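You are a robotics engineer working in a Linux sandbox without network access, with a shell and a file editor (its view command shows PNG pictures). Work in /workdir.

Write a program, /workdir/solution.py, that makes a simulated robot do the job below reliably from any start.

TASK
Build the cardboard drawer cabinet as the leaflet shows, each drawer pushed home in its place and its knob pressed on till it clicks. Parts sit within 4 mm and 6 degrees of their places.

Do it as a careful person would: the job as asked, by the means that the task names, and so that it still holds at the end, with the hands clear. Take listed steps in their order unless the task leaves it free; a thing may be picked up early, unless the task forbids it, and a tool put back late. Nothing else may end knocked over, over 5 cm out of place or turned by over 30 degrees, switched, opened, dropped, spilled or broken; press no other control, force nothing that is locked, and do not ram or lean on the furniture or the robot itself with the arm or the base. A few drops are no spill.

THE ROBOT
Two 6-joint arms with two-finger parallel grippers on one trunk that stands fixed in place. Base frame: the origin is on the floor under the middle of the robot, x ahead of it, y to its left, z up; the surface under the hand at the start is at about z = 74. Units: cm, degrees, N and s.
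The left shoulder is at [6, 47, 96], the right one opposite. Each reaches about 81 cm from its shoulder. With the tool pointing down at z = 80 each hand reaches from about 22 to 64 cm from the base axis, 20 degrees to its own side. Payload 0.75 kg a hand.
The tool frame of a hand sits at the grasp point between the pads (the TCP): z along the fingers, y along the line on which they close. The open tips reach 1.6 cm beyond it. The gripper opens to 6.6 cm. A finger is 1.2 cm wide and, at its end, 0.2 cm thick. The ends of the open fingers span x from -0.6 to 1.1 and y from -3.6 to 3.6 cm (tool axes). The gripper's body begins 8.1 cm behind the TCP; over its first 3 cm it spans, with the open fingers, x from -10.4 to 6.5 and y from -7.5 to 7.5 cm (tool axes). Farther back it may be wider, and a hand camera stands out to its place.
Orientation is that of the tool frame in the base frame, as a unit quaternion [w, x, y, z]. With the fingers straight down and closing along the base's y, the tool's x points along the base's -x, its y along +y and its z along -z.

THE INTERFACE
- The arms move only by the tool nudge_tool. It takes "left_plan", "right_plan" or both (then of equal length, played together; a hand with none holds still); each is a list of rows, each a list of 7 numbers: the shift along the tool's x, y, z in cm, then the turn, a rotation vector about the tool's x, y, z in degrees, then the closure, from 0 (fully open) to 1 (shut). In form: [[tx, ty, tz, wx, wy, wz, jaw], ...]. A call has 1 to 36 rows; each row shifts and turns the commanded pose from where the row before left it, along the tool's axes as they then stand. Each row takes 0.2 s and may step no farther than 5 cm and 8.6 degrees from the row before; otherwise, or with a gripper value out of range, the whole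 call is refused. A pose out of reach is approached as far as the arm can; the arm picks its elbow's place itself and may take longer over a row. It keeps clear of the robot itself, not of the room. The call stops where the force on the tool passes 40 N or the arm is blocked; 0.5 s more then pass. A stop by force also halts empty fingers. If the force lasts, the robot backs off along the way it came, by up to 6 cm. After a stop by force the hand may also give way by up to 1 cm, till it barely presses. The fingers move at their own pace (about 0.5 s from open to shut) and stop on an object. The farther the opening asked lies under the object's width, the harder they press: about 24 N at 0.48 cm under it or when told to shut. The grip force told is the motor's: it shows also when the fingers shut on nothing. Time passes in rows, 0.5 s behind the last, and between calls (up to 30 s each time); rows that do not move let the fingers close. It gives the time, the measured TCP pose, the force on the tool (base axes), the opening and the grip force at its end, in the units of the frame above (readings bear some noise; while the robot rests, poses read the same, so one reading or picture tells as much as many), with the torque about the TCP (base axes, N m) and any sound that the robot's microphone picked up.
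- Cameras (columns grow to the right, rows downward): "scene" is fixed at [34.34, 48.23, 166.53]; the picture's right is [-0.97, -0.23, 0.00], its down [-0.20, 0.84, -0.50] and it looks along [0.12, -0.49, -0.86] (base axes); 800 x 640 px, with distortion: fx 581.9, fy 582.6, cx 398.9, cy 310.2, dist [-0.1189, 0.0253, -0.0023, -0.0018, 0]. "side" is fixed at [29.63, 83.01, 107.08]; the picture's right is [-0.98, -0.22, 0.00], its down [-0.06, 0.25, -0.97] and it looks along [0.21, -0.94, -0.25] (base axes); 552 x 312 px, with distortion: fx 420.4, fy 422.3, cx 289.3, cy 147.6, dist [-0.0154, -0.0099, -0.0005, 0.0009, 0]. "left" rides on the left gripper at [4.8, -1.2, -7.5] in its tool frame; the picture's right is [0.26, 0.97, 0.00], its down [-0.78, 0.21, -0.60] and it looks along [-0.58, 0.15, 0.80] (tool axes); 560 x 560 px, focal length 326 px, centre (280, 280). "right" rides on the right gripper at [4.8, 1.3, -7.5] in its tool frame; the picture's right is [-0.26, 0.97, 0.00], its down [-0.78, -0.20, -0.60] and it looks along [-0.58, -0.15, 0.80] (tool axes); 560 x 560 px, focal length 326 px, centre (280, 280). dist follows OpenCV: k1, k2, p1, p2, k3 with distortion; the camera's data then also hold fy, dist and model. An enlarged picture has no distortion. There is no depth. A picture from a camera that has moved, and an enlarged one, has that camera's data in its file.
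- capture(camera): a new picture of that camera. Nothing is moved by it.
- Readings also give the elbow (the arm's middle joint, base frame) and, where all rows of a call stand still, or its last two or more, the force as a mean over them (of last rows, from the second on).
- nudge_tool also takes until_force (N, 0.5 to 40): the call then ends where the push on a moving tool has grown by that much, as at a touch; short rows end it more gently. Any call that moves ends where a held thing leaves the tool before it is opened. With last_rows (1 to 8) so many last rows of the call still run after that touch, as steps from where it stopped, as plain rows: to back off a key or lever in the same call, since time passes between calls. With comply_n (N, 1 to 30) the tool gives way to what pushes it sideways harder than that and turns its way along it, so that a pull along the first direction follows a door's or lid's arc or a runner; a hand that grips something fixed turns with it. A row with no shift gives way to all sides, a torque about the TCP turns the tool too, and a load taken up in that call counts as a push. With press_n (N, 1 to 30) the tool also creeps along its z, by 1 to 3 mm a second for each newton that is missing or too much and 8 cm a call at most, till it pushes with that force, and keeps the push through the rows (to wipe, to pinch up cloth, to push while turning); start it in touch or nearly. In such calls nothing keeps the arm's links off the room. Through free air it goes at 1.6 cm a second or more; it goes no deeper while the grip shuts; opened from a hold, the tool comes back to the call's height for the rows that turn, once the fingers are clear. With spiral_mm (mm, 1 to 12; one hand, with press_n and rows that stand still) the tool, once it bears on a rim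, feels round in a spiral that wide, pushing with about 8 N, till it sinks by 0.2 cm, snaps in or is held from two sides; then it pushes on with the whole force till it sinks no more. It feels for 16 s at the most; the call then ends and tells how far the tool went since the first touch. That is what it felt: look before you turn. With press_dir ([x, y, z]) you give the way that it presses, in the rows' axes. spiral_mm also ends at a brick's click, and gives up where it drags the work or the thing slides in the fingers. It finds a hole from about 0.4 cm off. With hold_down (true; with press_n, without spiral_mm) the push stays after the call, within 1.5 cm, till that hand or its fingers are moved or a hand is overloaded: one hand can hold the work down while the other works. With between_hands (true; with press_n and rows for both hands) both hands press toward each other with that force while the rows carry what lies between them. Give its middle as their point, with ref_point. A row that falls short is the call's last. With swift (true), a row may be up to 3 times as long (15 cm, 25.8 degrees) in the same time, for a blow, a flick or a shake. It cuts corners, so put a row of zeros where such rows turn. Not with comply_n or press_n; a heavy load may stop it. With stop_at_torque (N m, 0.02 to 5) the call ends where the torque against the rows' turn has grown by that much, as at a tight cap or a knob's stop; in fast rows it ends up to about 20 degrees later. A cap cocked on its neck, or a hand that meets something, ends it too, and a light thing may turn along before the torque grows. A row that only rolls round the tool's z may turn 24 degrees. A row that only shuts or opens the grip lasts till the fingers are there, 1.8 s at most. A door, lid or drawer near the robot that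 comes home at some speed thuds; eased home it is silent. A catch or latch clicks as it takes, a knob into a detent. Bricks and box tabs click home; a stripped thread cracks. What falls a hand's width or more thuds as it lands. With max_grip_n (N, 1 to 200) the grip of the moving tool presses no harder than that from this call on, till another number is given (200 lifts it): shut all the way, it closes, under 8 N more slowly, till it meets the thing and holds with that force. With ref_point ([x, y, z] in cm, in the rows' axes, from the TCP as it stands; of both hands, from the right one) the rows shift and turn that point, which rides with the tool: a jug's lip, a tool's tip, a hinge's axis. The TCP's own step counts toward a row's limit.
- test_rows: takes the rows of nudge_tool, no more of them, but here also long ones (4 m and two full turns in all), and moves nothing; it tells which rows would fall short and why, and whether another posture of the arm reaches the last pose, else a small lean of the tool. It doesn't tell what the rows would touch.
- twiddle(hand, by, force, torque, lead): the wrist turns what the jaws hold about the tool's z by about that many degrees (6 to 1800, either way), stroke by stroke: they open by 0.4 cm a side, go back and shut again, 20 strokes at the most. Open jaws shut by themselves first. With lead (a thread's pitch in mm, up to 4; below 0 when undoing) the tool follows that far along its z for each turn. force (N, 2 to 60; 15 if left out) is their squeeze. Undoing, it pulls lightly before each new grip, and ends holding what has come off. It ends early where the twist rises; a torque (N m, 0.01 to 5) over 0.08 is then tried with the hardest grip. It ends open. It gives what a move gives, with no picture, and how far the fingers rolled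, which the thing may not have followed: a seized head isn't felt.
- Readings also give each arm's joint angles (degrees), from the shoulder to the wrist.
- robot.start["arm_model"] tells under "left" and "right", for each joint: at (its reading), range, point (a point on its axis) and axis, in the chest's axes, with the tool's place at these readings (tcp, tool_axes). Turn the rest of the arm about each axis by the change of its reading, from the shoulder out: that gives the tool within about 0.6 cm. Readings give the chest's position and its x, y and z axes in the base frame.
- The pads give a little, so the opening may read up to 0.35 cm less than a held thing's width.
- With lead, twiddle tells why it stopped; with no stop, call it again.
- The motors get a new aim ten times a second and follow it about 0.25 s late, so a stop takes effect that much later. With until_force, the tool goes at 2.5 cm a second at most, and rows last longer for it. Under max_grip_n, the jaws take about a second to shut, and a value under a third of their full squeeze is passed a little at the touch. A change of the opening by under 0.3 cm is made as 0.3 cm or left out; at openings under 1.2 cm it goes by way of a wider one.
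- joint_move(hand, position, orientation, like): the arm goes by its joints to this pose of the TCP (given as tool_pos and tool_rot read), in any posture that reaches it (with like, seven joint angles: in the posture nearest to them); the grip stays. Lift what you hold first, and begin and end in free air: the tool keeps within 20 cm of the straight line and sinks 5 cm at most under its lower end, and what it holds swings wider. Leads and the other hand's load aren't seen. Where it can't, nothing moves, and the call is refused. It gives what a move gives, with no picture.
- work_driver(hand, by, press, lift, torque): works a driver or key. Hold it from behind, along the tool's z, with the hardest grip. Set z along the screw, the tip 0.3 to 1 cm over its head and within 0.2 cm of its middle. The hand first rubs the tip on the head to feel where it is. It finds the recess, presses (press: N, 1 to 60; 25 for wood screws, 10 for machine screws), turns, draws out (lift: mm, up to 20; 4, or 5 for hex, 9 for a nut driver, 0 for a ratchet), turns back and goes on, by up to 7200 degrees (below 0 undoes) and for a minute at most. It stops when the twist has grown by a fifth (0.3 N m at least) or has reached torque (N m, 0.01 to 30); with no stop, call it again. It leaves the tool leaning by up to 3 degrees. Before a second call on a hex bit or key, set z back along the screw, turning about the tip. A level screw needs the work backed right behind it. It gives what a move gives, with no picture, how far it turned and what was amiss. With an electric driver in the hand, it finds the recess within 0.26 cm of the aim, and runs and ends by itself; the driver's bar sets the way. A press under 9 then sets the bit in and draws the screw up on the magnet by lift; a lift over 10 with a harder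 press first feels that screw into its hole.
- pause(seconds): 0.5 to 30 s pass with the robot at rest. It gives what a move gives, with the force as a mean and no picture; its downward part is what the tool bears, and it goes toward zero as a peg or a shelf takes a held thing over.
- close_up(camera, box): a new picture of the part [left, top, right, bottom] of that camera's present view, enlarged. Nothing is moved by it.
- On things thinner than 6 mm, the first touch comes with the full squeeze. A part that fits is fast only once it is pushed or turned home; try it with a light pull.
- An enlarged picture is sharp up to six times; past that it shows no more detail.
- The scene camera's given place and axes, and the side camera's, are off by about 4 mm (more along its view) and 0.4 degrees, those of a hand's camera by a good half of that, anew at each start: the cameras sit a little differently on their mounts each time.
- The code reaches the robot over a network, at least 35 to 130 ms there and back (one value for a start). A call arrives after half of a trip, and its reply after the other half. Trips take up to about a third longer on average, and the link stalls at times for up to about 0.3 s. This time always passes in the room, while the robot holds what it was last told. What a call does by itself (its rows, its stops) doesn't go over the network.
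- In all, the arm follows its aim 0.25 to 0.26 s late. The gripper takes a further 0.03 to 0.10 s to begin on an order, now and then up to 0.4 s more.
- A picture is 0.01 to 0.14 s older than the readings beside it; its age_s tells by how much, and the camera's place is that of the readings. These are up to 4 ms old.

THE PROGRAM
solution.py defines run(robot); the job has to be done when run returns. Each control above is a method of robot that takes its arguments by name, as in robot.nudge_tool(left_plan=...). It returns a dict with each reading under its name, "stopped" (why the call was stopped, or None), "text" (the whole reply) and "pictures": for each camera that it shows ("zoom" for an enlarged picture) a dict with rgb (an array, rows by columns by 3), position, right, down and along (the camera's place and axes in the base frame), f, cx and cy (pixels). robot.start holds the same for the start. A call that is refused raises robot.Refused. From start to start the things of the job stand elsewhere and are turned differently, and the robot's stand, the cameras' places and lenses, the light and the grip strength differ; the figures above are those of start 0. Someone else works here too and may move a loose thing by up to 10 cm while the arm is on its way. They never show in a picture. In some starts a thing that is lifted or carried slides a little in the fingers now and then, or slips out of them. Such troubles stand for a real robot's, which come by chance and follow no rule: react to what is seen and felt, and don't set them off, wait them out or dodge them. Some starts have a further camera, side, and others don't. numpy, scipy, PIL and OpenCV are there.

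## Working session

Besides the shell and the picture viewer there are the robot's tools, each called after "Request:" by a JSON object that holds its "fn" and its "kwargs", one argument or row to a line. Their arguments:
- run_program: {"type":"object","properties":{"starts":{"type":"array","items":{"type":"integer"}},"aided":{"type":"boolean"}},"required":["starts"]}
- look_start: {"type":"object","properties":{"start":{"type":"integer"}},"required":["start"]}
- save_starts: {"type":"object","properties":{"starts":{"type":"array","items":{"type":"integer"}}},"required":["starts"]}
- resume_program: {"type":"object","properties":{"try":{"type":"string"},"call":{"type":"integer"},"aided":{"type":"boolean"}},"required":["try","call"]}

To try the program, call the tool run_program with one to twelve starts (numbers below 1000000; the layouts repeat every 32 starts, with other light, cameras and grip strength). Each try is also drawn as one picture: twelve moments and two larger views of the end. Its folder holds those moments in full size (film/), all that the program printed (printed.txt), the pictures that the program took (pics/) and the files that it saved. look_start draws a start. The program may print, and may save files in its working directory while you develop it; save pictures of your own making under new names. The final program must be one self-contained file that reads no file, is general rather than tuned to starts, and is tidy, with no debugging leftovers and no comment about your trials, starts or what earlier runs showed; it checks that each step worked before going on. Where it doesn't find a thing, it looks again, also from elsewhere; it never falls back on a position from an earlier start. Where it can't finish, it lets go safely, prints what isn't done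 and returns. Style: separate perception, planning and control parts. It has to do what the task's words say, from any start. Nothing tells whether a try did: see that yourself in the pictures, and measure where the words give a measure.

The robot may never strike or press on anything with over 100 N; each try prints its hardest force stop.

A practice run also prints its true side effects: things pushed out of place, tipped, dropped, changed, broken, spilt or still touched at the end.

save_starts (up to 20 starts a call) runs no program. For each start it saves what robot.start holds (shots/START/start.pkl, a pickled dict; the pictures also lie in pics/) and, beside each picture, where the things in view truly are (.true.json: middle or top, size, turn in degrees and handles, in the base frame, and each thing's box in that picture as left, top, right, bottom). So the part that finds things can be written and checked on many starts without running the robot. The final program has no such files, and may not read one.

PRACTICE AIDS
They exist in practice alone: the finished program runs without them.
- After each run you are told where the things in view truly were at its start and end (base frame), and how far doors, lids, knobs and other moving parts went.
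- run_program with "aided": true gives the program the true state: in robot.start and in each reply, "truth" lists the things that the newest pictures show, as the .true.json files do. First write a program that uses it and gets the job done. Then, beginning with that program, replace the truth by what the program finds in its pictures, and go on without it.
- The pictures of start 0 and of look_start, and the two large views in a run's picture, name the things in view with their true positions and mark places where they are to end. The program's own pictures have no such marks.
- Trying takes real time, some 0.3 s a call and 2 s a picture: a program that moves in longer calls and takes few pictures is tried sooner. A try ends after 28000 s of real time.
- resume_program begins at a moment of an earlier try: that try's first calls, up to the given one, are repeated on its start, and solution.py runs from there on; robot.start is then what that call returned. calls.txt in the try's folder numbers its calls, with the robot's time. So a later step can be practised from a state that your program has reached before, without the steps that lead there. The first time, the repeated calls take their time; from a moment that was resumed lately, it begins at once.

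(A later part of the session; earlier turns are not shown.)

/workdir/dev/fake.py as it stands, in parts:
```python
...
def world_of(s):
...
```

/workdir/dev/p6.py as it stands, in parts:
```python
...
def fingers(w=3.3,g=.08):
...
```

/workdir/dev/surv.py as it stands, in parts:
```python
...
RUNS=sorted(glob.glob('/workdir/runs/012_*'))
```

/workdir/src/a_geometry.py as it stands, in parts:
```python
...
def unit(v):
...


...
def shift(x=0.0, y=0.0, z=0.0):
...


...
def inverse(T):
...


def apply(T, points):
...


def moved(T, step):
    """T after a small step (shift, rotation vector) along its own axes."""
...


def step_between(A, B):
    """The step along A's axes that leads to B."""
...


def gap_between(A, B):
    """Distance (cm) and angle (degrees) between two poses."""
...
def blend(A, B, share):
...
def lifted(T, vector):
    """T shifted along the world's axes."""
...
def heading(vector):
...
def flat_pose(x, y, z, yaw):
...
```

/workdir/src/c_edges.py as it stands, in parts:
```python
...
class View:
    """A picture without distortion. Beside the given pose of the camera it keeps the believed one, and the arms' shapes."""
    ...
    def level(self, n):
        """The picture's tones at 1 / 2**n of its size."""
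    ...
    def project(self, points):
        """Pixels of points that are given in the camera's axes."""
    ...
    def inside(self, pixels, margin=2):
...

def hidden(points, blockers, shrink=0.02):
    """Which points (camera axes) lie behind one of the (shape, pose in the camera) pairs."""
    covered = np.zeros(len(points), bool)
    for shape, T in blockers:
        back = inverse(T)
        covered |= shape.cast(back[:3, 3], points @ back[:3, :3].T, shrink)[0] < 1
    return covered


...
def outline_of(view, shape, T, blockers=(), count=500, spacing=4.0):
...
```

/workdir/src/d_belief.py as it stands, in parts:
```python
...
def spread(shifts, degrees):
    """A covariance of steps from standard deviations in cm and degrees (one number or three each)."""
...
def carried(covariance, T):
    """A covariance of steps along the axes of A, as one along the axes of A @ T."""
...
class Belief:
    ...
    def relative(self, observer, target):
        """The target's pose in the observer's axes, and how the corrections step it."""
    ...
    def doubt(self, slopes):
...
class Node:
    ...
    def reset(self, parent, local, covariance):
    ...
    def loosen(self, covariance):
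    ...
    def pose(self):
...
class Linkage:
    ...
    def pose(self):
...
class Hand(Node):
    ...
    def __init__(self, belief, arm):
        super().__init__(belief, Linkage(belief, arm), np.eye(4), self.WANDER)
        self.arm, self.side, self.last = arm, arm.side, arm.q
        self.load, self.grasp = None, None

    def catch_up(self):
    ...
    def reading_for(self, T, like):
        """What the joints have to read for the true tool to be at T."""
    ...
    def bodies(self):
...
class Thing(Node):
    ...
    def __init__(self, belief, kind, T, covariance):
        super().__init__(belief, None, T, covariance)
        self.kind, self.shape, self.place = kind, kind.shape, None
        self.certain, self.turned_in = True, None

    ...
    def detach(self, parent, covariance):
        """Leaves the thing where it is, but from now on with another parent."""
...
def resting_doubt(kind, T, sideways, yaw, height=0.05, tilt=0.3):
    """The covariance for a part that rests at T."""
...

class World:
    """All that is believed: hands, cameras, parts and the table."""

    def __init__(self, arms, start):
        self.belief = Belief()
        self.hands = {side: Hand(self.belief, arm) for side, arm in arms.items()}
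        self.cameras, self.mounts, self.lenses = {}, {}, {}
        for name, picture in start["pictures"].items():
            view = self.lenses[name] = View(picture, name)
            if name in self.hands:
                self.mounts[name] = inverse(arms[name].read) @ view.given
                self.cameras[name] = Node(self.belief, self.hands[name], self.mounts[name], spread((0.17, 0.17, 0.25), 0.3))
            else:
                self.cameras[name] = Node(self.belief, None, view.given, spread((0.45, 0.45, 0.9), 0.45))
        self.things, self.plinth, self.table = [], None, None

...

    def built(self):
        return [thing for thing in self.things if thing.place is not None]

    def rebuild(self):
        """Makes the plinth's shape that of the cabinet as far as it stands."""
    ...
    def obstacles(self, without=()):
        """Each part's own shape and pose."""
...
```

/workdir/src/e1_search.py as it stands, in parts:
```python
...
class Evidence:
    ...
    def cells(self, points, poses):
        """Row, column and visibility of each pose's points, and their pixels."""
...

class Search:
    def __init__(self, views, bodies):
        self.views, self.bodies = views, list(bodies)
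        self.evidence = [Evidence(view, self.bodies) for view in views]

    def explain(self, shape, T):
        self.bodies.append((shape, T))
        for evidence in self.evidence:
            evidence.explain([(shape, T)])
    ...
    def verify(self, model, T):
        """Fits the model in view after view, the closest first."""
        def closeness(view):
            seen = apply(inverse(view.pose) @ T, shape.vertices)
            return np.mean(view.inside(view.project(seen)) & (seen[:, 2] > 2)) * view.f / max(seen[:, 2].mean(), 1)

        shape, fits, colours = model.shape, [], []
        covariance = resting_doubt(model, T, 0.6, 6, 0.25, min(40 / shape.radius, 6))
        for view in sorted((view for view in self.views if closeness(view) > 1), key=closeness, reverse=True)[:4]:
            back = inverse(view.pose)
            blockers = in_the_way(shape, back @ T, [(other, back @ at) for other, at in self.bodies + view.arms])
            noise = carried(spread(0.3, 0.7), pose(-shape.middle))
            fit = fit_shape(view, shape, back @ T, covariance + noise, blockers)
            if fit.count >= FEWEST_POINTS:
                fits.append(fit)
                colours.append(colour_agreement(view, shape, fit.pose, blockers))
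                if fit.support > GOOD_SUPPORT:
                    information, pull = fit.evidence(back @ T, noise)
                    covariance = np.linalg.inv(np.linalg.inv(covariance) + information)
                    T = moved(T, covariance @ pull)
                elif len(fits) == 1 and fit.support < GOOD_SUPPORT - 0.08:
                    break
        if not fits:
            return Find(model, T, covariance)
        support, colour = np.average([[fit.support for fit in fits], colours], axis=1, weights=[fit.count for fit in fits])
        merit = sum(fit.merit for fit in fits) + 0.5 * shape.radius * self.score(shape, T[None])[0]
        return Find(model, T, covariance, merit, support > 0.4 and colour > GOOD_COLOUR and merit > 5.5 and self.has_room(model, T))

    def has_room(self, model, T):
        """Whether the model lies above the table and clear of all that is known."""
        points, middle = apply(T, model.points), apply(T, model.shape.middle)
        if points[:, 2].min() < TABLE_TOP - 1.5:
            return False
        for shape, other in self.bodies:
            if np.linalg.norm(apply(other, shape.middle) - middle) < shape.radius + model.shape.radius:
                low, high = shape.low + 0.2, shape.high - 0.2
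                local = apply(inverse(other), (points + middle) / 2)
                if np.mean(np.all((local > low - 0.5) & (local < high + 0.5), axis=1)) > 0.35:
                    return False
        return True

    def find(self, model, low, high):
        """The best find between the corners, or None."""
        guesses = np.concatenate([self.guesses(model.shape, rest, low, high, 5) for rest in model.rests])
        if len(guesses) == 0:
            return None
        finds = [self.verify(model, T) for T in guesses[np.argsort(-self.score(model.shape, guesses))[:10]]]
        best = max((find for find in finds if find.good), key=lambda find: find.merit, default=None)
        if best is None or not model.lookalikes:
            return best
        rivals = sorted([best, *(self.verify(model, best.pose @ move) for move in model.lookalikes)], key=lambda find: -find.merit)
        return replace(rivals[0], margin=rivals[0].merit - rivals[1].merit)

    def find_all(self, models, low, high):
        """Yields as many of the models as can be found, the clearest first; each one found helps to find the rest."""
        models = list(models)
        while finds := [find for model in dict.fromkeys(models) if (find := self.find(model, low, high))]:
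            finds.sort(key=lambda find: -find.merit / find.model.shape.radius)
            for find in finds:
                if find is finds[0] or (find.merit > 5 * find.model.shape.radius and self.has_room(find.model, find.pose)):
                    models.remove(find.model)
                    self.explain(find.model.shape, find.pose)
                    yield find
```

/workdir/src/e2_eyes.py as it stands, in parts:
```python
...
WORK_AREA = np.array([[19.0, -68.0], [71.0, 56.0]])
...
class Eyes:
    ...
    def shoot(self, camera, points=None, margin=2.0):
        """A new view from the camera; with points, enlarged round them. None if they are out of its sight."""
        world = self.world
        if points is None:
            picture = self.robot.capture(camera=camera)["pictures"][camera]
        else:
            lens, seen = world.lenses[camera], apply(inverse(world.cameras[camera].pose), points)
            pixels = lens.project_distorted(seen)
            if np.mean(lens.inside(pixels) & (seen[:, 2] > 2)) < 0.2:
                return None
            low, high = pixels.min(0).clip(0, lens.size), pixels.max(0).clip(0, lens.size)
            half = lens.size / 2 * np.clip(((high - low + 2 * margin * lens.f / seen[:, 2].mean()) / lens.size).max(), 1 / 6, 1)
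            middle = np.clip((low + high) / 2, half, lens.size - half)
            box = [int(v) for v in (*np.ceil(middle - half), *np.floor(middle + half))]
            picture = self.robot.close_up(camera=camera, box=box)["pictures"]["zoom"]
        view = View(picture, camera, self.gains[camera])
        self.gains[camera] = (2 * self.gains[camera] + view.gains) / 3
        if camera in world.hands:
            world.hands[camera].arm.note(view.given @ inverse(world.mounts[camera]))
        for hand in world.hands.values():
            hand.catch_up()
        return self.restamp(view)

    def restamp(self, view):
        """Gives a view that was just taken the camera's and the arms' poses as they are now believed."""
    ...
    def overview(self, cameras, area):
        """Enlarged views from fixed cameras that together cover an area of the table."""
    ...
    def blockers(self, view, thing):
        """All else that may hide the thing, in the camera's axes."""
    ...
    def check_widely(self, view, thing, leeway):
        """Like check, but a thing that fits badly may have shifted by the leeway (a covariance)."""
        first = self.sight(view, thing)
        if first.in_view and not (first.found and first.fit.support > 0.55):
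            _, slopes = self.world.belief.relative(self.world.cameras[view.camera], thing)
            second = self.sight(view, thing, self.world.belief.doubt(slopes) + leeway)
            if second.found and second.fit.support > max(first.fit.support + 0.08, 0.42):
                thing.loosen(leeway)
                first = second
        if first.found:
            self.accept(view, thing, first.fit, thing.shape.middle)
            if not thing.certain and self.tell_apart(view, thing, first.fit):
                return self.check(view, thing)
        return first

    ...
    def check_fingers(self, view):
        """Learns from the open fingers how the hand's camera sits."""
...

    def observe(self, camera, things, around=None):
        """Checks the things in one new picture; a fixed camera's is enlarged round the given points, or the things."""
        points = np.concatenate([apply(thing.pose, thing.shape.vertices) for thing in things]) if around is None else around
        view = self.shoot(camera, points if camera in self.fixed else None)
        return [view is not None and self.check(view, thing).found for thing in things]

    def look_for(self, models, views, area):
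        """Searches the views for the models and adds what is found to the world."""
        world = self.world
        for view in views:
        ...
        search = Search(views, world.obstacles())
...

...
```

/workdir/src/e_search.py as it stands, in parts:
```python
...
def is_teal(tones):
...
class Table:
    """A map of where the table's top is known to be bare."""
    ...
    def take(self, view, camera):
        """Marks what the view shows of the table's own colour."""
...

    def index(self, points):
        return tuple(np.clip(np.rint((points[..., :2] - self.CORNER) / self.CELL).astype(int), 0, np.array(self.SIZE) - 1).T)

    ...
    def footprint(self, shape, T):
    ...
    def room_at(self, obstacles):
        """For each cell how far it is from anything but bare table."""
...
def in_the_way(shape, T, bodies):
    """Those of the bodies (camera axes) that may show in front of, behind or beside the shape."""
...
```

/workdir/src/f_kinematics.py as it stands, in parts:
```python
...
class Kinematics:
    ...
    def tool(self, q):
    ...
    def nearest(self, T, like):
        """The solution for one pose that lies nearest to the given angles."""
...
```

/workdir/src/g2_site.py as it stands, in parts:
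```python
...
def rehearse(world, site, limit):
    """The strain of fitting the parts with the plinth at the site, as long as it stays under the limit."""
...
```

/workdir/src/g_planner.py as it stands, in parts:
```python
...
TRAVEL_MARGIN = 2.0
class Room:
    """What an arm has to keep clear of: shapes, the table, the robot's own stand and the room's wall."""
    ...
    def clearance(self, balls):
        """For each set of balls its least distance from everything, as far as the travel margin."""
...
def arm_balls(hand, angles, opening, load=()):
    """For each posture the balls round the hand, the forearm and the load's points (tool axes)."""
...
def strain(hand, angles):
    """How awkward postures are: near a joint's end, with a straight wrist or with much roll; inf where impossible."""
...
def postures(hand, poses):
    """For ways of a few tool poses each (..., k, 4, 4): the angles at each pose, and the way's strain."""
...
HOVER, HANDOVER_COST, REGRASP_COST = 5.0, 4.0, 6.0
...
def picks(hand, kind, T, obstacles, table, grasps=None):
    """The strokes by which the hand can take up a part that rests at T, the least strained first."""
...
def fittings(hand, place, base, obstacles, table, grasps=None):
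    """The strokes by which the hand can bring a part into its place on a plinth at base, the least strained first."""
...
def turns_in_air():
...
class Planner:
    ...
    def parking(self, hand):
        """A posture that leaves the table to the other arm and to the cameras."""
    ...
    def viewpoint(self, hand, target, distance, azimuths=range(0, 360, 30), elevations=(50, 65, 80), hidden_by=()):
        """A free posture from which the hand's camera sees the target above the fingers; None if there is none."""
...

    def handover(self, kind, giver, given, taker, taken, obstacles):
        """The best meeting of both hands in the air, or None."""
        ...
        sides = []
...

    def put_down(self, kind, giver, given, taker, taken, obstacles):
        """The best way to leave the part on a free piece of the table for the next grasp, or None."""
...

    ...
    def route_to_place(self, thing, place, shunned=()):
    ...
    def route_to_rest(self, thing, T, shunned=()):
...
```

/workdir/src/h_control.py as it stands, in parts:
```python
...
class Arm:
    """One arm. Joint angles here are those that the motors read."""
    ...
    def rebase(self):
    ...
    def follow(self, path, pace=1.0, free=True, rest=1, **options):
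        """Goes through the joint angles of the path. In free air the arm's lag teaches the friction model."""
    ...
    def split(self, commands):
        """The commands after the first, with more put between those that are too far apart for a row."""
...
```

```bash
cd /workdir; cat src/h_control.py src/i_motion.py solution.py dev/hooks.py dev/fake.py dev/surv.py dev/site1.py
```

```text
from g_planner import *  # dev

# =============================================================================
# Control, part 1: driving one arm along joint paths
# =============================================================================

ROW_SHIFT, ROW_TURN, ROW_JOINT = 4.4, 7.6 * DEG, 11 * DEG


def read_pose(reply, side):
    w, x, y, z = reply[side + "_tool_rot"]
    return pose(reply[side + "_tool_pos"], Rotation.from_quat([x, y, z, w]).as_matrix())


class Friction:
    """Learns for each joint how far its command has to lead it: a bias, plus a gap in the direction of travel."""

    def __init__(self):
        self.state = np.array([[0, -0.3, 0.1, 0, -0.2, 0], [0.1, 0.7, 0.4, 0.2, 0.25, 0.35]]).T * DEG
        self.doubt = np.array([np.diag([0.3, 0.12]) ** 2 * DEG**2] * 6)

    def lead(self, sense):
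        return self.state[:, 0] + sense * self.state[:, 1]

    def travel(self, angle):
        self.doubt[:, 0, 0] += min(0.012 * angle, 0.4 * DEG) ** 2 + (0.02 * DEG) ** 2
        self.doubt[:, 1, 1] += min(0.002 * angle, 0.05 * DEG) ** 2

    def learn(self, joint, sense, lead):
        h = np.array([1, sense])
        gain = self.doubt[joint] @ h / (h @ self.doubt[joint] @ h + (0.03 * DEG) ** 2)
        self.state[joint] += gain * (lead - h @ self.state[joint])
        self.state[joint, 1] = np.clip(self.state[joint, 1], 0.02 * DEG, 1.1 * DEG)
        self.doubt[joint] -= np.outer(gain, h @ self.doubt[joint])


class Arm:
    """One arm. Joint angles here are those that the motors read."""

    def __init__(self, robot, side):
        self.robot, self.side = robot, side
        self.kinematics = Kinematics(side, robot.start)
        self.friction = Friction()
        self.closure = 0.0
        self.take(robot.start)
        self.rebase()

    def take(self, reply):
        self.read = read_pose(reply, self.side)
        self.q = self.kinematics.refine(self.kinematics.from_reading(reply[self.side + "_joint angles"]), self.read, reply[self.side + "_elbow"])
        self.opening = reply[self.side + "_opening"]
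        self.force = np.array(reply[self.side + "_ft_force"])

    def note(self, read):
        """Takes in a newer reading of the tool's pose alone."""
        self.read, self.q = read, self.kinematics.refine(self.q, read, None)

    def rebase(self):
        self.command, self.sense = self.q.copy(), np.zeros(6)
        self.aim = self.read

    def send(self, poses, **options):
        """Commands the poses, one a row; returns the last reply."""
        for first in range(0, len(poses), 36):
            rows = []
            for T in poses[first : first + 36]:
                step, self.aim = step_between(self.aim, T), T
                rows.append([*map(float, step[:3]), *map(float, step[3:] / DEG), float(self.closure)])
            reply = self.robot.nudge_tool(**{self.side + "_plan": rows}, **options)
            self.take(reply)
            if reply["stopped"]:
                self.rebase()
                break
        return reply

    def timed(self, path, pace):
        """Points on a joint path, one a row, that start and end gently; pace is the share of the top speed."""
        fine = [path[:1]] + [np.linspace(a, b, 2 + int(np.abs(b - a).max() / DEG))[1:] for a, b in zip(path, path[1:])]
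        fine = np.concatenate(fine)
        poses = self.kinematics.tool(fine)
        steps = step_between(poses[:-1], poses[1:])
        effort = np.max([np.linalg.norm(steps[:, :3], axis=1) / ROW_SHIFT, np.linalg.norm(steps[:, 3:], axis=1) / ROW_TURN, np.abs(np.diff(fine, axis=0)).max(1) / ROW_JOINT], axis=0)
        clock = np.concatenate([[0], np.cumsum(effort / pace + 1e-9)])
        speeds = np.ones(1)
        while speeds.sum() < clock[-1]:
            rows = np.arange(len(speeds) + 1)
            speeds = np.minimum(1, 0.4 * (1 + np.minimum(rows, rows[::-1])))
        marks = np.cumsum(speeds) / speeds.sum() * clock[-1]
        return np.column_stack([np.interp(marks, clock, joint) for joint in fine.T])

    def follow(self, path, pace=1.0, free=True, rest=1, **options):
        """Goes through the joint angles of the path. In free air the arm's lag teaches the friction model."""
        before = self.q
        points = self.timed(np.array([before, *path]), 0.9 * pace)
        self.friction.travel(np.abs(points[-1] - before).sum())
        commands, last = [], before
        for q in points:
            self.sense = np.clip(self.sense + (q - last) / (0.015 * DEG), -1, 1)
            commands.append(q + self.friction.lead(self.sense))
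            last = q
        commands, self.command = self.split([self.command, *commands]), commands[-1]
        reply = self.send(list(self.kinematics.tool(commands + commands[-1:] * rest)), **options)
        if free and not reply["stopped"]:
            for joint in np.flatnonzero(np.abs(self.sense) == 1):
                stuck = abs(self.q[joint] - before[joint]) < 0.25 * abs(last[joint] - before[joint])
                self.friction.learn(joint, self.sense[joint], self.command[joint] - self.q[joint] + stuck * self.sense[joint] * 0.08 * DEG)
        return reply

    def split(self, commands):
        """The commands after the first, with more put between those that are too far apart for a row."""
        rows = []
        for a, b in zip(commands, commands[1:]):
            distance, angle = gap_between(*self.kinematics.tool([a, b]))
            rows += list(np.linspace(a, b, 2 + int(max(distance / 4.8, angle / 8.3)))[1:])
        return rows

    def settle(self, q, point=(0, 0, 0), within=0.06, tries=4):
        """Corrects the joints until the point (tool axes) and what lies near it are where q puts them."""
        for attempt in range(tries + 1):
            slopes = step_map(shift(*point)) @ self.kinematics.jacobian(q) * np.array([1, 1, 1, 6, 6, 6])[:, None]
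            miss = np.linalg.norm(slopes @ (q - self.q))
            if miss < within or attempt == tries:
                break
            matters = np.linalg.norm(slopes, axis=0) * np.abs(q - self.q) > 0.35 * within
            if self.follow([np.where(matters, q, self.q)], rest=1)["stopped"]:
                break
        return miss

    def grip(self, opening, **options):
        self.closure = float(np.clip(1 - opening / FULL_OPENING, 0, 1))
        return self.send([self.aim], **options)
from h_control import *  # dev

# =============================================================================
# Control, part 2: moving the true hands
# =============================================================================


class Setback(Exception):
    """A step did not go as meant; it may be tried again."""


class Motion:
    def __init__(self, world, planner):
        self.world, self.planner = world, planner

    def watch(self, hand, reply):
        hand.catch_up()
        if reply["stopped"]:
            raise Setback(f"the {hand.side} arm was stopped: {reply['stopped']}")
        return reply

    def go(self, hand, angles, opening=None, pace=1.0):
        """Takes the hand to a posture on a free path, with the other arm moved away if it is in the way."""
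        other = self.planner.other(hand)
        widest = max(hand.arm.opening, opening or 0)
        there = Room(other.bodies(), None).clearance(arm_balls(hand, angles, widest))[0]
        if there < 1.5 and other.load is None:
            self.park(other)
        for attempt in range(3):
            path = self.planner.path(hand, angles, widest)
            if path is None and attempt == 0 and other.load is None:
                self.park(other)
                continue
            if path is None:
                break
            if opening is not None:
                hand.arm.closure = 1 - opening / FULL_OPENING
            self.watch(hand, hand.arm.follow([q - hand.parent.offsets for q in path], pace))
            if np.abs(hand.angles - angles).max() < 5 * DEG:
                return
            hand.arm.rebase()
        raise Setback(f"the {hand.side} arm finds no way")

    def park(self, hand):
        angles = self.planner.parking(hand)
        if np.abs(hand.angles - angles).max() > 6 * DEG:
            path = self.planner.path(hand, angles)
            if path is None:
                raise Setback(f"the {hand.side} arm finds no way out")
            self.watch(hand, hand.arm.follow([q - hand.parent.offsets for q in path]))

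    def readings_along(self, hand, poses):
        path, last = [hand.arm.q], hand.pose
        for T in poses:
            distance, angle = gap_between(last, T)
            for share in np.linspace(0, 1, 2 + int(max(distance, angle / 3)))[1:]:
                path.append(hand.reading_for(blend(last, T, share), path[-1]))
            last = T
        if not np.all(np.isfinite(path)):
            raise Setback(f"a pose is out of the {hand.side} arm's reach")
        return path[1:]

    def glide(self, hand, *poses, pace=0.4, free=True, **options):
        """Moves the hand on straight lines through the poses."""
        reply = hand.arm.follow(self.readings_along(hand, poses), pace, free, **options)
        return reply if "until_force" in options else self.watch(hand, reply)

    def grip(self, hand, opening, **options):
        return self.watch(hand, hand.arm.grip(opening, **options))
import sys,pickle
sys.path.insert(0,'/workdir/dev'); sys.path.insert(0,'/workdir/src')
import i_motion as M
from i_motion import *
import hooks; from hooks import log
from fake import truth_pose
def run(robot):
    S=hooks.install(M,robot); out=[]
    arms={h:Arm(robot,h) for h in('left','right')}; w=World(arms,robot.start); w.table=Table()
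    E=Eyes(robot,w); P=Planner(w); Mo=Motion(w,P); L,R=w.hands.values()
    for h in arms:
        v=E.restamp(View(robot.start['pictures'][h],h,E.gains[h])); E.check_fingers(v)
    def keep(v,tag):
        if v is not None: out.append(dict(tag=tag,pic=v.pic,camera=v.camera,gains=v.gains,pose=v.pose,q={h.side:h.arm.q for h in (L,R)},truth=v.truth))
    Mo.park(L); Mo.park(R)
    for c in E.fixed:
        v=E.shoot(c); keep(v,'full'); w.table.take(v,v.pose)
        if c=='scene': truth=v.truth
        for y0,y1 in ((-62,-12),(-25,20),(0,48)):
            keep(E.shoot(c,np.array([(x,y,z) for x in (24,70) for y in (y0,y1) for z in (74,82)]),0),'tile')
    for t in truth:
        k,T=truth_pose(t); w.add(k,T,resting_doubt(k,T,.2,1) if t['tilt']==0 else resting_doubt(k,T,2,20,2,20))
    walls=[t for t in w.things if t.kind in (WALL,BACK)]
    for c in E.fixed:
        v=E.shoot(c,apply(w.plinth.pose,PLINTH.points))
        if v: E.check(v,w.plinth)
    for hand in (L,R):
        az=heading(hand.arm.kinematics.shoulder-w.plinth.middle)
        for d,a,e in ((26,(-20,0,20),(50,60)),(19,(50,70),(45,60)),(22,(-50,-70),(45,60))):
            q=P.viewpoint(hand,w.plinth.middle,d,[az+x for x in a],e)
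            if q is None: log('no viewpoint',hand.side,a); continue
            Mo.go(hand,q); v=E.shoot(hand.side); E.check(v,w.plinth); keep(v,'plinth'); log(hand.side,hand.parent.offsets/DEG)
        targets=[(np.mean([t.middle for t in walls],0),27),([t.middle for t in w.things if t.kind is ROOF][0],24)] if hand is L else [((36,-22,76),28),((36,-45,76),28),((54,-28,76),28),((54,-46,76),28)]
        for p,d in targets:
            q=P.viewpoint(hand,np.array(p),d,elevations=(65,80))
            if q is None: log('no viewpoint',hand.side,p); continue
            Mo.go(hand,q); v=E.shoot(hand.side)
            for t in w.things:
                if np.linalg.norm(t.middle-p)<18 and (t.kind in(WALL,BACK,DECK,ROOF,PLINTH)): E.check(v,t)
            keep(v,'survey'); log(hand.side,hand.parent.offsets/DEG)
        if hand is L:
            roof=[t for t in w.things if t.kind is ROOF][0]
            for s in (-1,1):
                end=apply(roof.pose,(10.6*s,0,-.3)); a=heading(roof.pose[:3,0]*s)
                q=P.viewpoint(hand,end,19,[a+x for x in (-30,-15,0,15,30)],(22,28))
                if q is None: log('no low viewpoint',s); continue
                Mo.go(hand,q); v=E.shoot(hand.side); E.check(v,roof); keep(v,'roof end'); break
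        Mo.park(hand)
    for e in out:
        c=w.cameras[e['camera']]; h=w.hands.get(e['camera'])
        e['final']=c.pose if h is None else h.arm.kinematics.tool(e['q'][h.side]+h.parent.offsets)@c.local
        e['arms']=[(s,q+w.hands[s].parent.offsets) for s,q in e['q'].items()]
    pickle.dump(dict(views=out,truth=truth,start={k:v for k,v in robot.start.items() if k!='pictures'}),open('out.pkl','wb'))
"""development only: logging and overlays"""
import sys,pickle,time,os
sys.path.insert(0,'/workdir/src'); sys.path.insert(0,'/workdir/dev')
import numpy as np, cv2
np.set_printoptions(linewidth=200,suppress=True,precision=2)
LOG=open('log.txt','a')
def log(*a): print(*a,file=LOG,flush=True)
def overlay(M,view,items,name,scale=1.3):
    im=np.clip(view.rgb*view.gains,0,255)[:,:,::-1]; im=(255*(im/255.)**.7).astype(np.uint8)
    scale=scale if view.size[0]<700 else 1
    im=cv2.resize(im,None,fx=scale,fy=scale,interpolation=cv2.INTER_CUBIC)
    for k,(sh,T,bl,col) in enumerate(items):
        o=M.outline_of(view,sh,T,bl,count=1500,spacing=5/scale)
        for p in (o.pixels+.5)*scale-.5: cv2.circle(im,(int(p[0]*16),int(p[1]*16)),12,col,-1,cv2.LINE_AA,4)
    cv2.imwrite(name,im,[cv2.IMWRITE_JPEG_QUALITY,88])
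def install(M,robot):
    os.makedirs('o',exist_ok=True); S={'n':0,'truth':robot.start.get('truth'),'t':0}
    shoot,sight,accept,send=M.Eyes.shoot,M.Eyes.sight,M.Eyes.accept,M.Arm.send
    for nm in ('capture','close_up'):
        def wrap(f):
            def g(**k):
                r=f(**k); S['truth']=r.get('truth'); S['pic']=list(r['pictures'].values())[0]; return r
            return g
        setattr(robot,nm,wrap(getattr(robot,nm)))
    def shoot2(self,camera,*a,**k):
        v=shoot(self,camera,*a,**k)
        if v is not None: S['n']+=1; v.n=S['n']; v.items=[]; v.truth=S['truth']; v.pic=S['pic']
        return v
    def sight2(self,view,thing,*a,**k):
        T0,sl=self.world.belief.relative(self.world.cameras[view.camera],thing); D=self.world.belief.doubt(sl)
        t=time.time(); s=sight(self,view,thing,*a,**k); d=M.step_between(T0@M.pose(thing.shape.middle),s.fit.pose@M.pose(thing.shape.middle))
        name=thing.place.name if thing.place else thing.kind.name
        log('  #%d %s %s%s sup %.2f n %d col %.2f'%(view.n,view.camera,name,'(held)' if isinstance(thing.parent,M.Hand) else '',s.fit.support,s.fit.count,s.colour),'ok' if s.found else 'NO' if s.in_view else '--',d[:3],(d[3:]/M.DEG).round(1),'%.1fs'%(time.time()-t))
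        if s.in_view:
            bl=M.in_the_way(thing.shape,T0,self.blockers(view,thing))
            view.items.append((thing.shape,s.fit.pose,bl,(255,0,255) if s.found else (0,0,255)))
            overlay(M,view,view.items,'o/%03d.jpg'%view.n)
            if S.get('keep'): pickle.dump(dict(pic=view.pic,camera=view.camera,gains=view.gains,pose=view.pose,solids=[x.__dict__ for x in thing.shape.solids],T=T0,D=D,bl=[([x.__dict__ for x in b.solids],T) for b,T in bl],name=name),open('o/%03d_%s.pkl'%(view.n,name.replace(' ','_')),'wb'))
        return s
    def accept2(self,*a,**k):
        s=accept(self,*a,**k)
        if s>16: log('     surprise %.0f'%s)
        return s
    def send2(self,poses,**k):
        r=send(self,poses,**k); S['t']=r['time_s']; S['calls']=S.get('calls',0)+1
        extra=[l for l in r['text'].split('\n') if l and not l.startswith(('time_s','left_','right_','left joints','right joints','chest'))]
        if r['stopped'] or extra: log('   t=%.0f'%r['time_s'],self.side,'STOP' if r['stopped'] else '',r['stopped'] or '',' | '.join(extra)[:300])
        return r
    M.Eyes.shoot,M.Eyes.sight,M.Eyes.accept,M.Arm.send=shoot2,sight2,accept2,send2
    return S
"""offline world from truth"""
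import sys,pickle,json,time
sys.path.insert(0,'/workdir/src')
from h_control import *
np.set_printoptions(linewidth=200,suppress=True,precision=2)
class FakeRobot:
    def __init__(s,start): s.start=start
def truth_pose(t):
    n=t['name']; T=flat_pose(*t['centre'],t['yaw'])
    if 'plinth' in n: return PLINTH,T@shift(z=-1.7)
    if 'wall' in n: return WALL,T
    if 'back' in n: return BACK,T@turn(Z,90)
    if 'deck' in n: return DECK,T@shift(0,-DECK_SHIFT,-.5)
    if 'roof' in n: return ROOF,T@shift(z=-1)
    k=DRAWERS[n.split()[1]]
    if t['tilt']>45: return k,flat_pose(*t['centre'][:2],t['foot_top_z'][0],t['yaw'])@k.rests[1]
    return k,T@shift(z=3.8)@turn(X,-90)
def world_of(s):
    st=pickle.load(open(f'/workdir/shots/{s}/start.pkl','rb')); tr=json.load(open(f'/workdir/shots/{s}/pics/000_scene.true.json'))['things']
    r=FakeRobot(st); arms={h:Arm(r,h) for h in('left','right')}; w=World(arms,st)
    for t in tr: w.add(*truth_pose(t),spread(.1,1))
    w.table=Table()
    for c in st['pictures']: w.table.take(View(st['pictures'][c],c),w.cameras[c].pose)
    return w,st
def describe(route):
    if route is None: return 'NONE'
    def g(s):
        T=s.hand.arm.kinematics.tool(s.angles[1]); return '%s w%.2f tilt%d c%.1f%s'%(s.hand.side[0],s.grasp.width,np.degrees(np.arccos(-T[2,2])),s.cost,'F' if s.angles[1,4]<0 else '')
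    return ' | '.join(st.action+' '+','.join(g(s) for s in st.strokes)+(str(apply(st.strokes[0].part,[0,0,0]).round()) if st.action in('hand over','put down') else '') for st in route)
if __name__=='__main__':
    w,st=world_of(int(sys.argv[1])); P=Planner(w); S=flat_pose(41,-7.5,74,230+90)
    w.table.bare[30:110,130:170]=True
    for y in (-24,-30,-36,-42,-48): w.add(KNOB,shift(30,y,74.6),spread(.1,1))
    t=time.time(); print('plinth',describe(P.route_to_rest(w.plinth,S)),'%.1fs'%(time.time()-t)); w.plinth.local=S
    for pl in LEAFLET:
        th=[x for x in w.things if x.kind is pl.kind and x.loose][-1]
        t=time.time(); r=P.route_to_place(th,pl); print(pl.name,describe(r),'%.1fs'%(time.time()-t))
        th.reset(w.plinth,pl.pose,spread(.1,1)); th.place=pl
"""survey data loader"""
import sys,pickle,glob,time
sys.path.insert(0,'/workdir/src'); sys.path.insert(0,'/workdir')
from fake import *
def load(d):
    D=pickle.load(open(d+'/out.pkl','rb')); st=D['start']
    kin={h:Kinematics(h,st) for h in('left','right')}
    views=[]
    for e in D['views']:
        v=View(e['pic'],e['camera'],e['gains']); v.pose=e['final']; v.tag=e['tag']; v.early=e['pose']; v.pic=e['pic']
        v.arms=[b for s,q in e['arms'] for b in kin[s].bodies(q,6.6)[:1 if s==e['camera'] else 4]]
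        views.append(v)
    return views,D['truth'],st
RUNS=sorted(glob.glob('/workdir/runs/012_*'))
from surv import *
from g2_site import *
d=RUNS[int(sys.argv[1])]; s=int(d.split('start')[1]); w,st=world_of(s)
views,truth,_=load(d); w.table=Table()
for v in views: w.table.take(v,v.pose)
w.table.bare|=ndimage.binary_dilation(w.table.footprint(PLINTH.shape,w.plinth.pose),iterations=1)
room=w.table.room_at(w.obstacles([w.plinth]))
print(s)
for az in (170,185,200,215,230,245,260):
    for x in (38,42,46,50,54):
        row=[]
        for y in (-14,-11,-8,-5,-2,1):
            S=flat_pose(x,y,74,az+90); r=room[w.table.index(apply(S,PLINTH.points))].min()
            if r<0.6: row.append('   . '); continue
            row.append('%5.0f'%rehearse(w,S,90))
        if any('.' not in r for r in row): print(az,x,*row,flush=True)
```

View /workdir/start0/pics/000_scene.png

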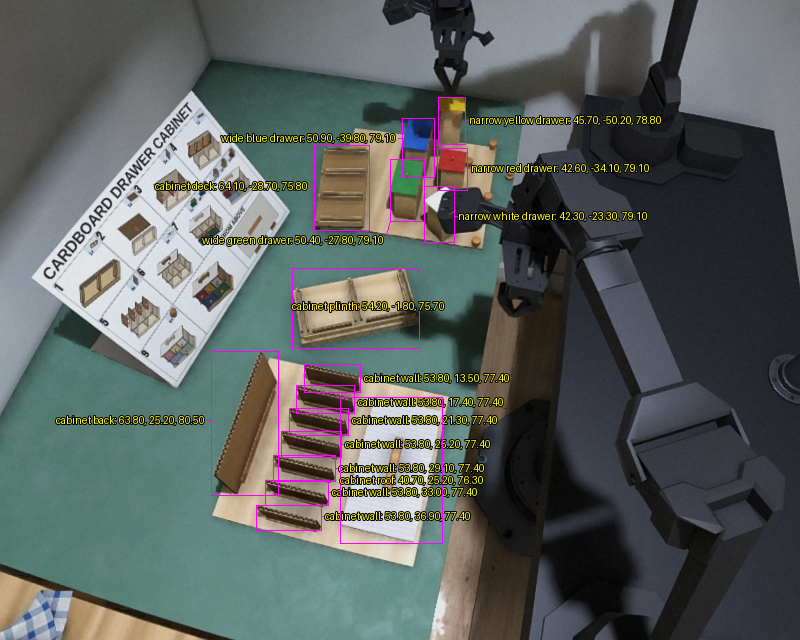

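```bash
cd /workdir; ls runs | tail -12; ls runs/012_start0; head -30 runs/012_start0/calls.txt; cat runs/012_start0/printed.txt | tail -40; ls v | head -50
```

```text
010_start0
010_start19
011_start0
011_start19
012_start0
012_start12
012_start14
012_start24
012_start3
012_start31
012_start5
012_start7
calls.txt
film
film.png
log.txt
o
out.pkl
pics
printed.txt
solution.py
1 3.9 s nudge_tool
2 6.3 s nudge_tool
3 6.3 s capture
4 6.4 s close_up
5 6.5 s close_up
6 6.6 s close_up
7 6.6 s capture
8 6.7 s close_up
9 6.8 s close_up
10 6.8 s close_up
11 6.9 s close_up
12 7.1 s close_up
13 11.7 s nudge_tool
14 11.8 s capture
15 13.7 s nudge_tool
16 13.8 s capture
17 18.2 s nudge_tool
18 18.3 s capture
19 20.8 s nudge_tool
20 20.8 s capture
21 23.2 s nudge_tool
22 23.2 s capture
23 28.5 s nudge_tool
24 28.6 s capture
25 35.2 s nudge_tool
26 39.0 s nudge_tool
27 39.0 s capture
28 42.6 s nudge_tool
29 42.6 s capture
30 45.5 s nudge_tool
a.png
b.png
c.png
leaf.png
m.png
m0.png
m1.png
m2.png
m3.png
```

```bash
cd /workdir && python - <<'EOF'
import re
def sub(f,a,b,n=1):
    s=open(f).read(); assert a in s,(f,a); open(f,'w').write(s.replace(a,b,n))
# belief: removal, grip doubt
sub('src/d_belief.py','''class World:''','''def grip_doubt(thing, slide, swing, skew=0.8):
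    """The covariance for a held part: it may slide and swing between the pads, but hardly skew."""
    return carried(spread((slide, 0.04, slide), (skew, swing, skew)), pose(-FINGERTIP) @ thing.local)


class World:''')
sub('src/d_belief.py','''    def built(self):''','''    def forget(self, thing):
        """Drops a part that is not where it was believed to be."""
        self.last_seen[thing.kind] = thing.middle
        if isinstance(thing.parent, Hand):
            thing.parent.load = None
        self.things.remove(thing)

    def loose(self, kind=None):
        return [thing for thing in self.things if thing.loose and kind in (None, thing.kind)]

    def missing(self):
        """The kinds of all parts whose whereabouts are not known."""
        kinds = [PLINTH] + [place.kind for place in LEAFLET]
        for thing in self.things:
            kinds.remove(thing.kind)
        return kinds

    def built(self):''')
sub('src/d_belief.py','self.things, self.plinth, self.table = [], None, None','self.things, self.plinth, self.table, self.last_seen = [], None, None, {}')
# has_room as a function
s=open('src/e1_search.py').read()
a=s.index('    def has_room'); b=s.index('    def find(self')
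s=s[:a]+s[b:]
s=s.replace('self.has_room(model, T)','has_room(model, T, self.bodies)').replace('self.has_room(find.model, find.pose)','has_room(find.model, find.pose, self.bodies)')
s=s.replace('''class Search:''','''def has_room(model, T, bodies):
    """Whether the model lies above the table and clear of the bodies."""
    points, middle = apply(T, model.points), apply(T, model.shape.middle)
    if points[:, 2].min() < TABLE_TOP - 1.5:
        return False
    for shape, other in bodies:
        if np.linalg.norm(apply(other, shape.middle) - middle) < shape.radius + model.shape.radius:
            local = apply(inverse(other), (points + middle) / 2)
            if np.mean(np.all((local > shape.low - 0.3) & (local < shape.high + 0.3), axis=1)) > 0.35:
                return False
    return True


class Search:''')
open('src/e1_search.py','w').write(s)
sub('src/e2_eyes.py','''            if second.found and second.fit.support > max(first.fit.support + 0.08, 0.42):
''','''            twins = [(other.shape, other.pose) for other in self.world.things if other.kind is thing.kind and other is not thing]
            if second.found and second.fit.support > max(first.fit.support + 0.08, 0.42) and has_room(thing.kind, view.pose @ second.fit.pose, twins):
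''')
s=open('src/e2_eyes.py').read()
a=s.index('    def observe'); b=s.index('    def look_for')
s=s[:a]+s[b:]
open('src/e2_eyes.py','w').write(s)
sub('src/h_control.py','from g_planner import *','from g2_site import *')
sub('src/h_control.py','''        self.opening = reply''','''        self.stopped = reply.get("stopped")
        self.opening = reply''')
sub('src/h_control.py','''    def learn(self''','''    def upset(self):
        """Allows for a change of load."""
        self.doubt[:, 0, 0] += (0.4 * DEG) ** 2

    def learn(self''')
sub('src/g_planner.py','''    def handover(self''','''    def showing(self, hand, camera):
        """A free posture in which the hand shows the telling side of its load to a fixed camera; None if there is none."""
        thing, eye = hand.load, self.world.cameras[camera].pose[:3, 3]
        spots = [(x, y, z) for x in (38, 48) for y in (-12, 2, 16) for z in (100, 108)]
        parts = np.concatenate([pose(spot) @ turns_in_air() @ pose(-thing.shape.middle) for spot in spots])
        facing = np.einsum("ni,ni->n", parts[:, :3, :3] @ thing.kind.telling, unit(eye - parts[:, :3, 3]))
        parts, facing = parts[facing > 0.55], facing[facing > 0.55]
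        angles, costs = postures(hand, (parts @ inverse(thing.local))[:, None])
        costs += 0.5 * np.nan_to_num(np.abs(angles[:, 0] - hand.angles).max(1)) - facing
        room = Room(self.world.obstacles([thing]) + self.other(hand).bodies(), self.world.table)
        for i in np.argsort(costs)[: min(np.isfinite(costs).sum(), 150)]:
            arm = [(shape, shift(*-eye) @ T) for shape, T in hand.arm.kinematics.bodies(angles[i, 0], hand.arm.opening)[1:3]]
            free = room.clearance(arm_balls(hand, angles[i], hand.arm.opening, apply(thing.local, thing.kind.points)))[0]
            if free > TRAVEL_MARGIN - 0.1 and hidden(apply(parts[i], thing.kind.points) - eye, arm).mean() < 0.1:
                return angles[i, 0]
        return None

    def handover(self''')
EOF
cat >> src/g2_site.py <<'EOF'


def sites(world):
    """Poses of the plinth on bare table with the cabinet's front about toward the robot, the most central first."""
    table = world.table
    table.bare |= ndimage.binary_dilation(table.footprint(PLINTH.shape, world.plinth.pose), iterations=2) & ndimage.binary_closing(table.bare, iterations=16)
    room = table.room_at(world.obstacles([world.plinth]))
    ranked = []
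    for x, y, yaw in itertools.product(np.arange(44, 59, 2.0), np.arange(-18, 9, 1.0), range(230, 311, 10)):
        T = flat_pose(x, y, TABLE_TOP, yaw)
        margin = room[table.index(apply(T, PLINTH.points))].min()
        if margin > 0.6:
            ranked.append((((x - 51) / 4) ** 2 + ((y + 6) / 8) ** 2 + ((yaw - 272) / 20) ** 2 + max(2.5 - margin, 0), T))
    return [T for _, T in sorted(ranked, key=lambda entry: entry[0])]


def choose_site(world, planner):
    """Where the cabinet is the easiest to build, of the places that the plinth can get to; None if there is none."""
    plinth, tried = world.plinth, []
    best, lowest = plinth.pose, rehearse(world, plinth.pose, 90) - 8
    for T in sites(world):
        if any(distance < 2.5 and angle < 12 for distance, angle in (gap_between(T, other) for other in tried)):
            continue
        tried.append(T)
        cost = rehearse(world, T, min(lowest, 90))
        route = planner.route_to_rest(plinth, T) if cost < lowest else None
        if route is not None and cost + 0.5 * sum(step.cost for step in route) < lowest:
            best, lowest = T, cost + 0.5 * sum(step.cost for step in route)
        if len(tried) >= (8 if lowest < 50 else 40):
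            break
    return best if lowest < math.inf else None
EOF
cat > src/i_motion.py <<'EOF'
from h_control import *  # dev

# =============================================================================
# Control, part 2: moving the true hands
# =============================================================================


class Setback(Exception):
    """A step did not go as meant; it may be tried again."""


class Motion:
    def __init__(self, world, planner):
        self.world, self.planner = world, planner

    def watch(self, hand, may_stop=False):
        """To follow every move: ends the step if the arm was stopped or has lost its load."""
        hand.catch_up()
        if hand.load is not None and hand.arm.opening < hand.slack:
            thing = hand.load
            self.world.forget(thing)
            raise Setback(f"the {thing.kind.name} has slipped out of the {hand.side} hand")
        if hand.arm.stopped and not may_stop:
            raise Setback(f"the {hand.side} arm was stopped: {hand.arm.stopped}")

    def go(self, hand, angles, opening=None):
        """Takes the hand to a posture on a free path, with the other arm moved away if it is in the way."""
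        other = self.planner.other(hand)
        widest = max(hand.arm.opening, opening or 0)
        there = Room(other.bodies(), None).clearance(arm_balls(hand, angles, widest))[0]
        if there < 1.5 and other.load is None:
            self.park(other)
        for attempt in range(3):
            path = self.planner.path(hand, angles, widest)
            if path is None and attempt == 0 and other.load is None:
                self.park(other)
                continue
            if path is None:
                break
            if opening is not None:
                hand.arm.closure = 1 - opening / FULL_OPENING
            hand.arm.follow([q - hand.parent.offsets for q in path], 0.6 if hand.load is self.world.plinth else 1.0)
            self.watch(hand)
            if np.abs(hand.angles - angles).max() < 5 * DEG:
                return
            hand.arm.rebase()
        raise Setback(f"the {hand.side} arm finds no way")

    def park(self, hand):
        angles = self.planner.parking(hand)
        if np.abs(hand.angles - angles).max() > 6 * DEG:
            path = self.planner.path(hand, angles)
            if path is None:
                raise Setback(f"the {hand.side} arm finds no way out")
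            hand.arm.follow([q - hand.parent.offsets for q in path])
            self.watch(hand)

    def readings_along(self, hand, poses):
        path, last = [hand.arm.q], hand.pose
        for T in poses:
            distance, angle = gap_between(last, T)
            for share in np.linspace(0, 1, 2 + int(max(distance, angle / 3)))[1:]:
                path.append(hand.reading_for(blend(last, T, share), path[-1]))
            last = T
        if not np.all(np.isfinite(path)):
            raise Setback(f"a pose is out of the {hand.side} arm's reach")
        return path[1:]

    def glide(self, hand, *poses, pace=0.3, free=True, **options):
        """Moves the hand on straight lines through the poses; free is False if it may touch something."""
        hand.arm.follow(self.readings_along(hand, poses), pace, free, **options)
        self.watch(hand, "until_force" in options)

    def reach(self, hand, T, point=FINGERTIP, within=0.07):
        """Brings the hand to a pose in free air, exactly at the point (tool axes)."""
        if np.linalg.norm(apply(T, point) - apply(hand.pose, point)) > 0.4:
            self.glide(hand, T)
        hand.arm.settle(self.readings_along(hand, [T])[-1], point, within)
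        self.watch(hand)

    def grip(self, hand, opening, **options):
        hand.arm.grip(opening, **options)
        self.watch(hand)
EOF
sed -i 's/        self.load, self.grasp = None, None/        self.load, self.grasp, self.slack = None, None, 0.0/' src/d_belief.py
cat > src/j_scout.py <<'EOF'
from i_motion import *  # dev

# =============================================================================
# Control, part 3: taking the cameras round to find the parts
# =============================================================================


def shifting_leeway(thing):
    """How far a resting part may have been nudged."""
    return resting_doubt(thing.kind, thing.pose, 1.0, 7, *((0.02, 0.1) if thing.kind is PLINTH else (0.3, 3)))


class Scout:
    def __init__(self, world, eyes, planner, motion):
        self.world, self.eyes, self.planner, self.motion = world, eyes, planner, motion

    def survey(self, start):
        """Finds the parts, and learns on them how the arms and cameras truly stand."""
        world, eyes = self.world, self.eyes
        for side in world.hands:
            eyes.check_fingers(eyes.restamp(View(start["pictures"][side], side, eyes.gains[side])))
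        self.clear_view()
        tiles = eyes.overview(["scene"], WORK_AREA)
        world.table.take(tiles)
        eyes.look_for([PLINTH, RACK, DECK, ROOF, *DRAWERS.values()], tiles, WORK_AREA)
        if world.plinth is None:
            self.hunt(PLINTH)
        for camera in eyes.fixed:
            self.review(eyes.shoot(camera, apply(world.plinth.pose, PLINTH.points)), [world.plinth])
        views = []
        for hand in world.hands.values():
            views += self.calibrate(hand)
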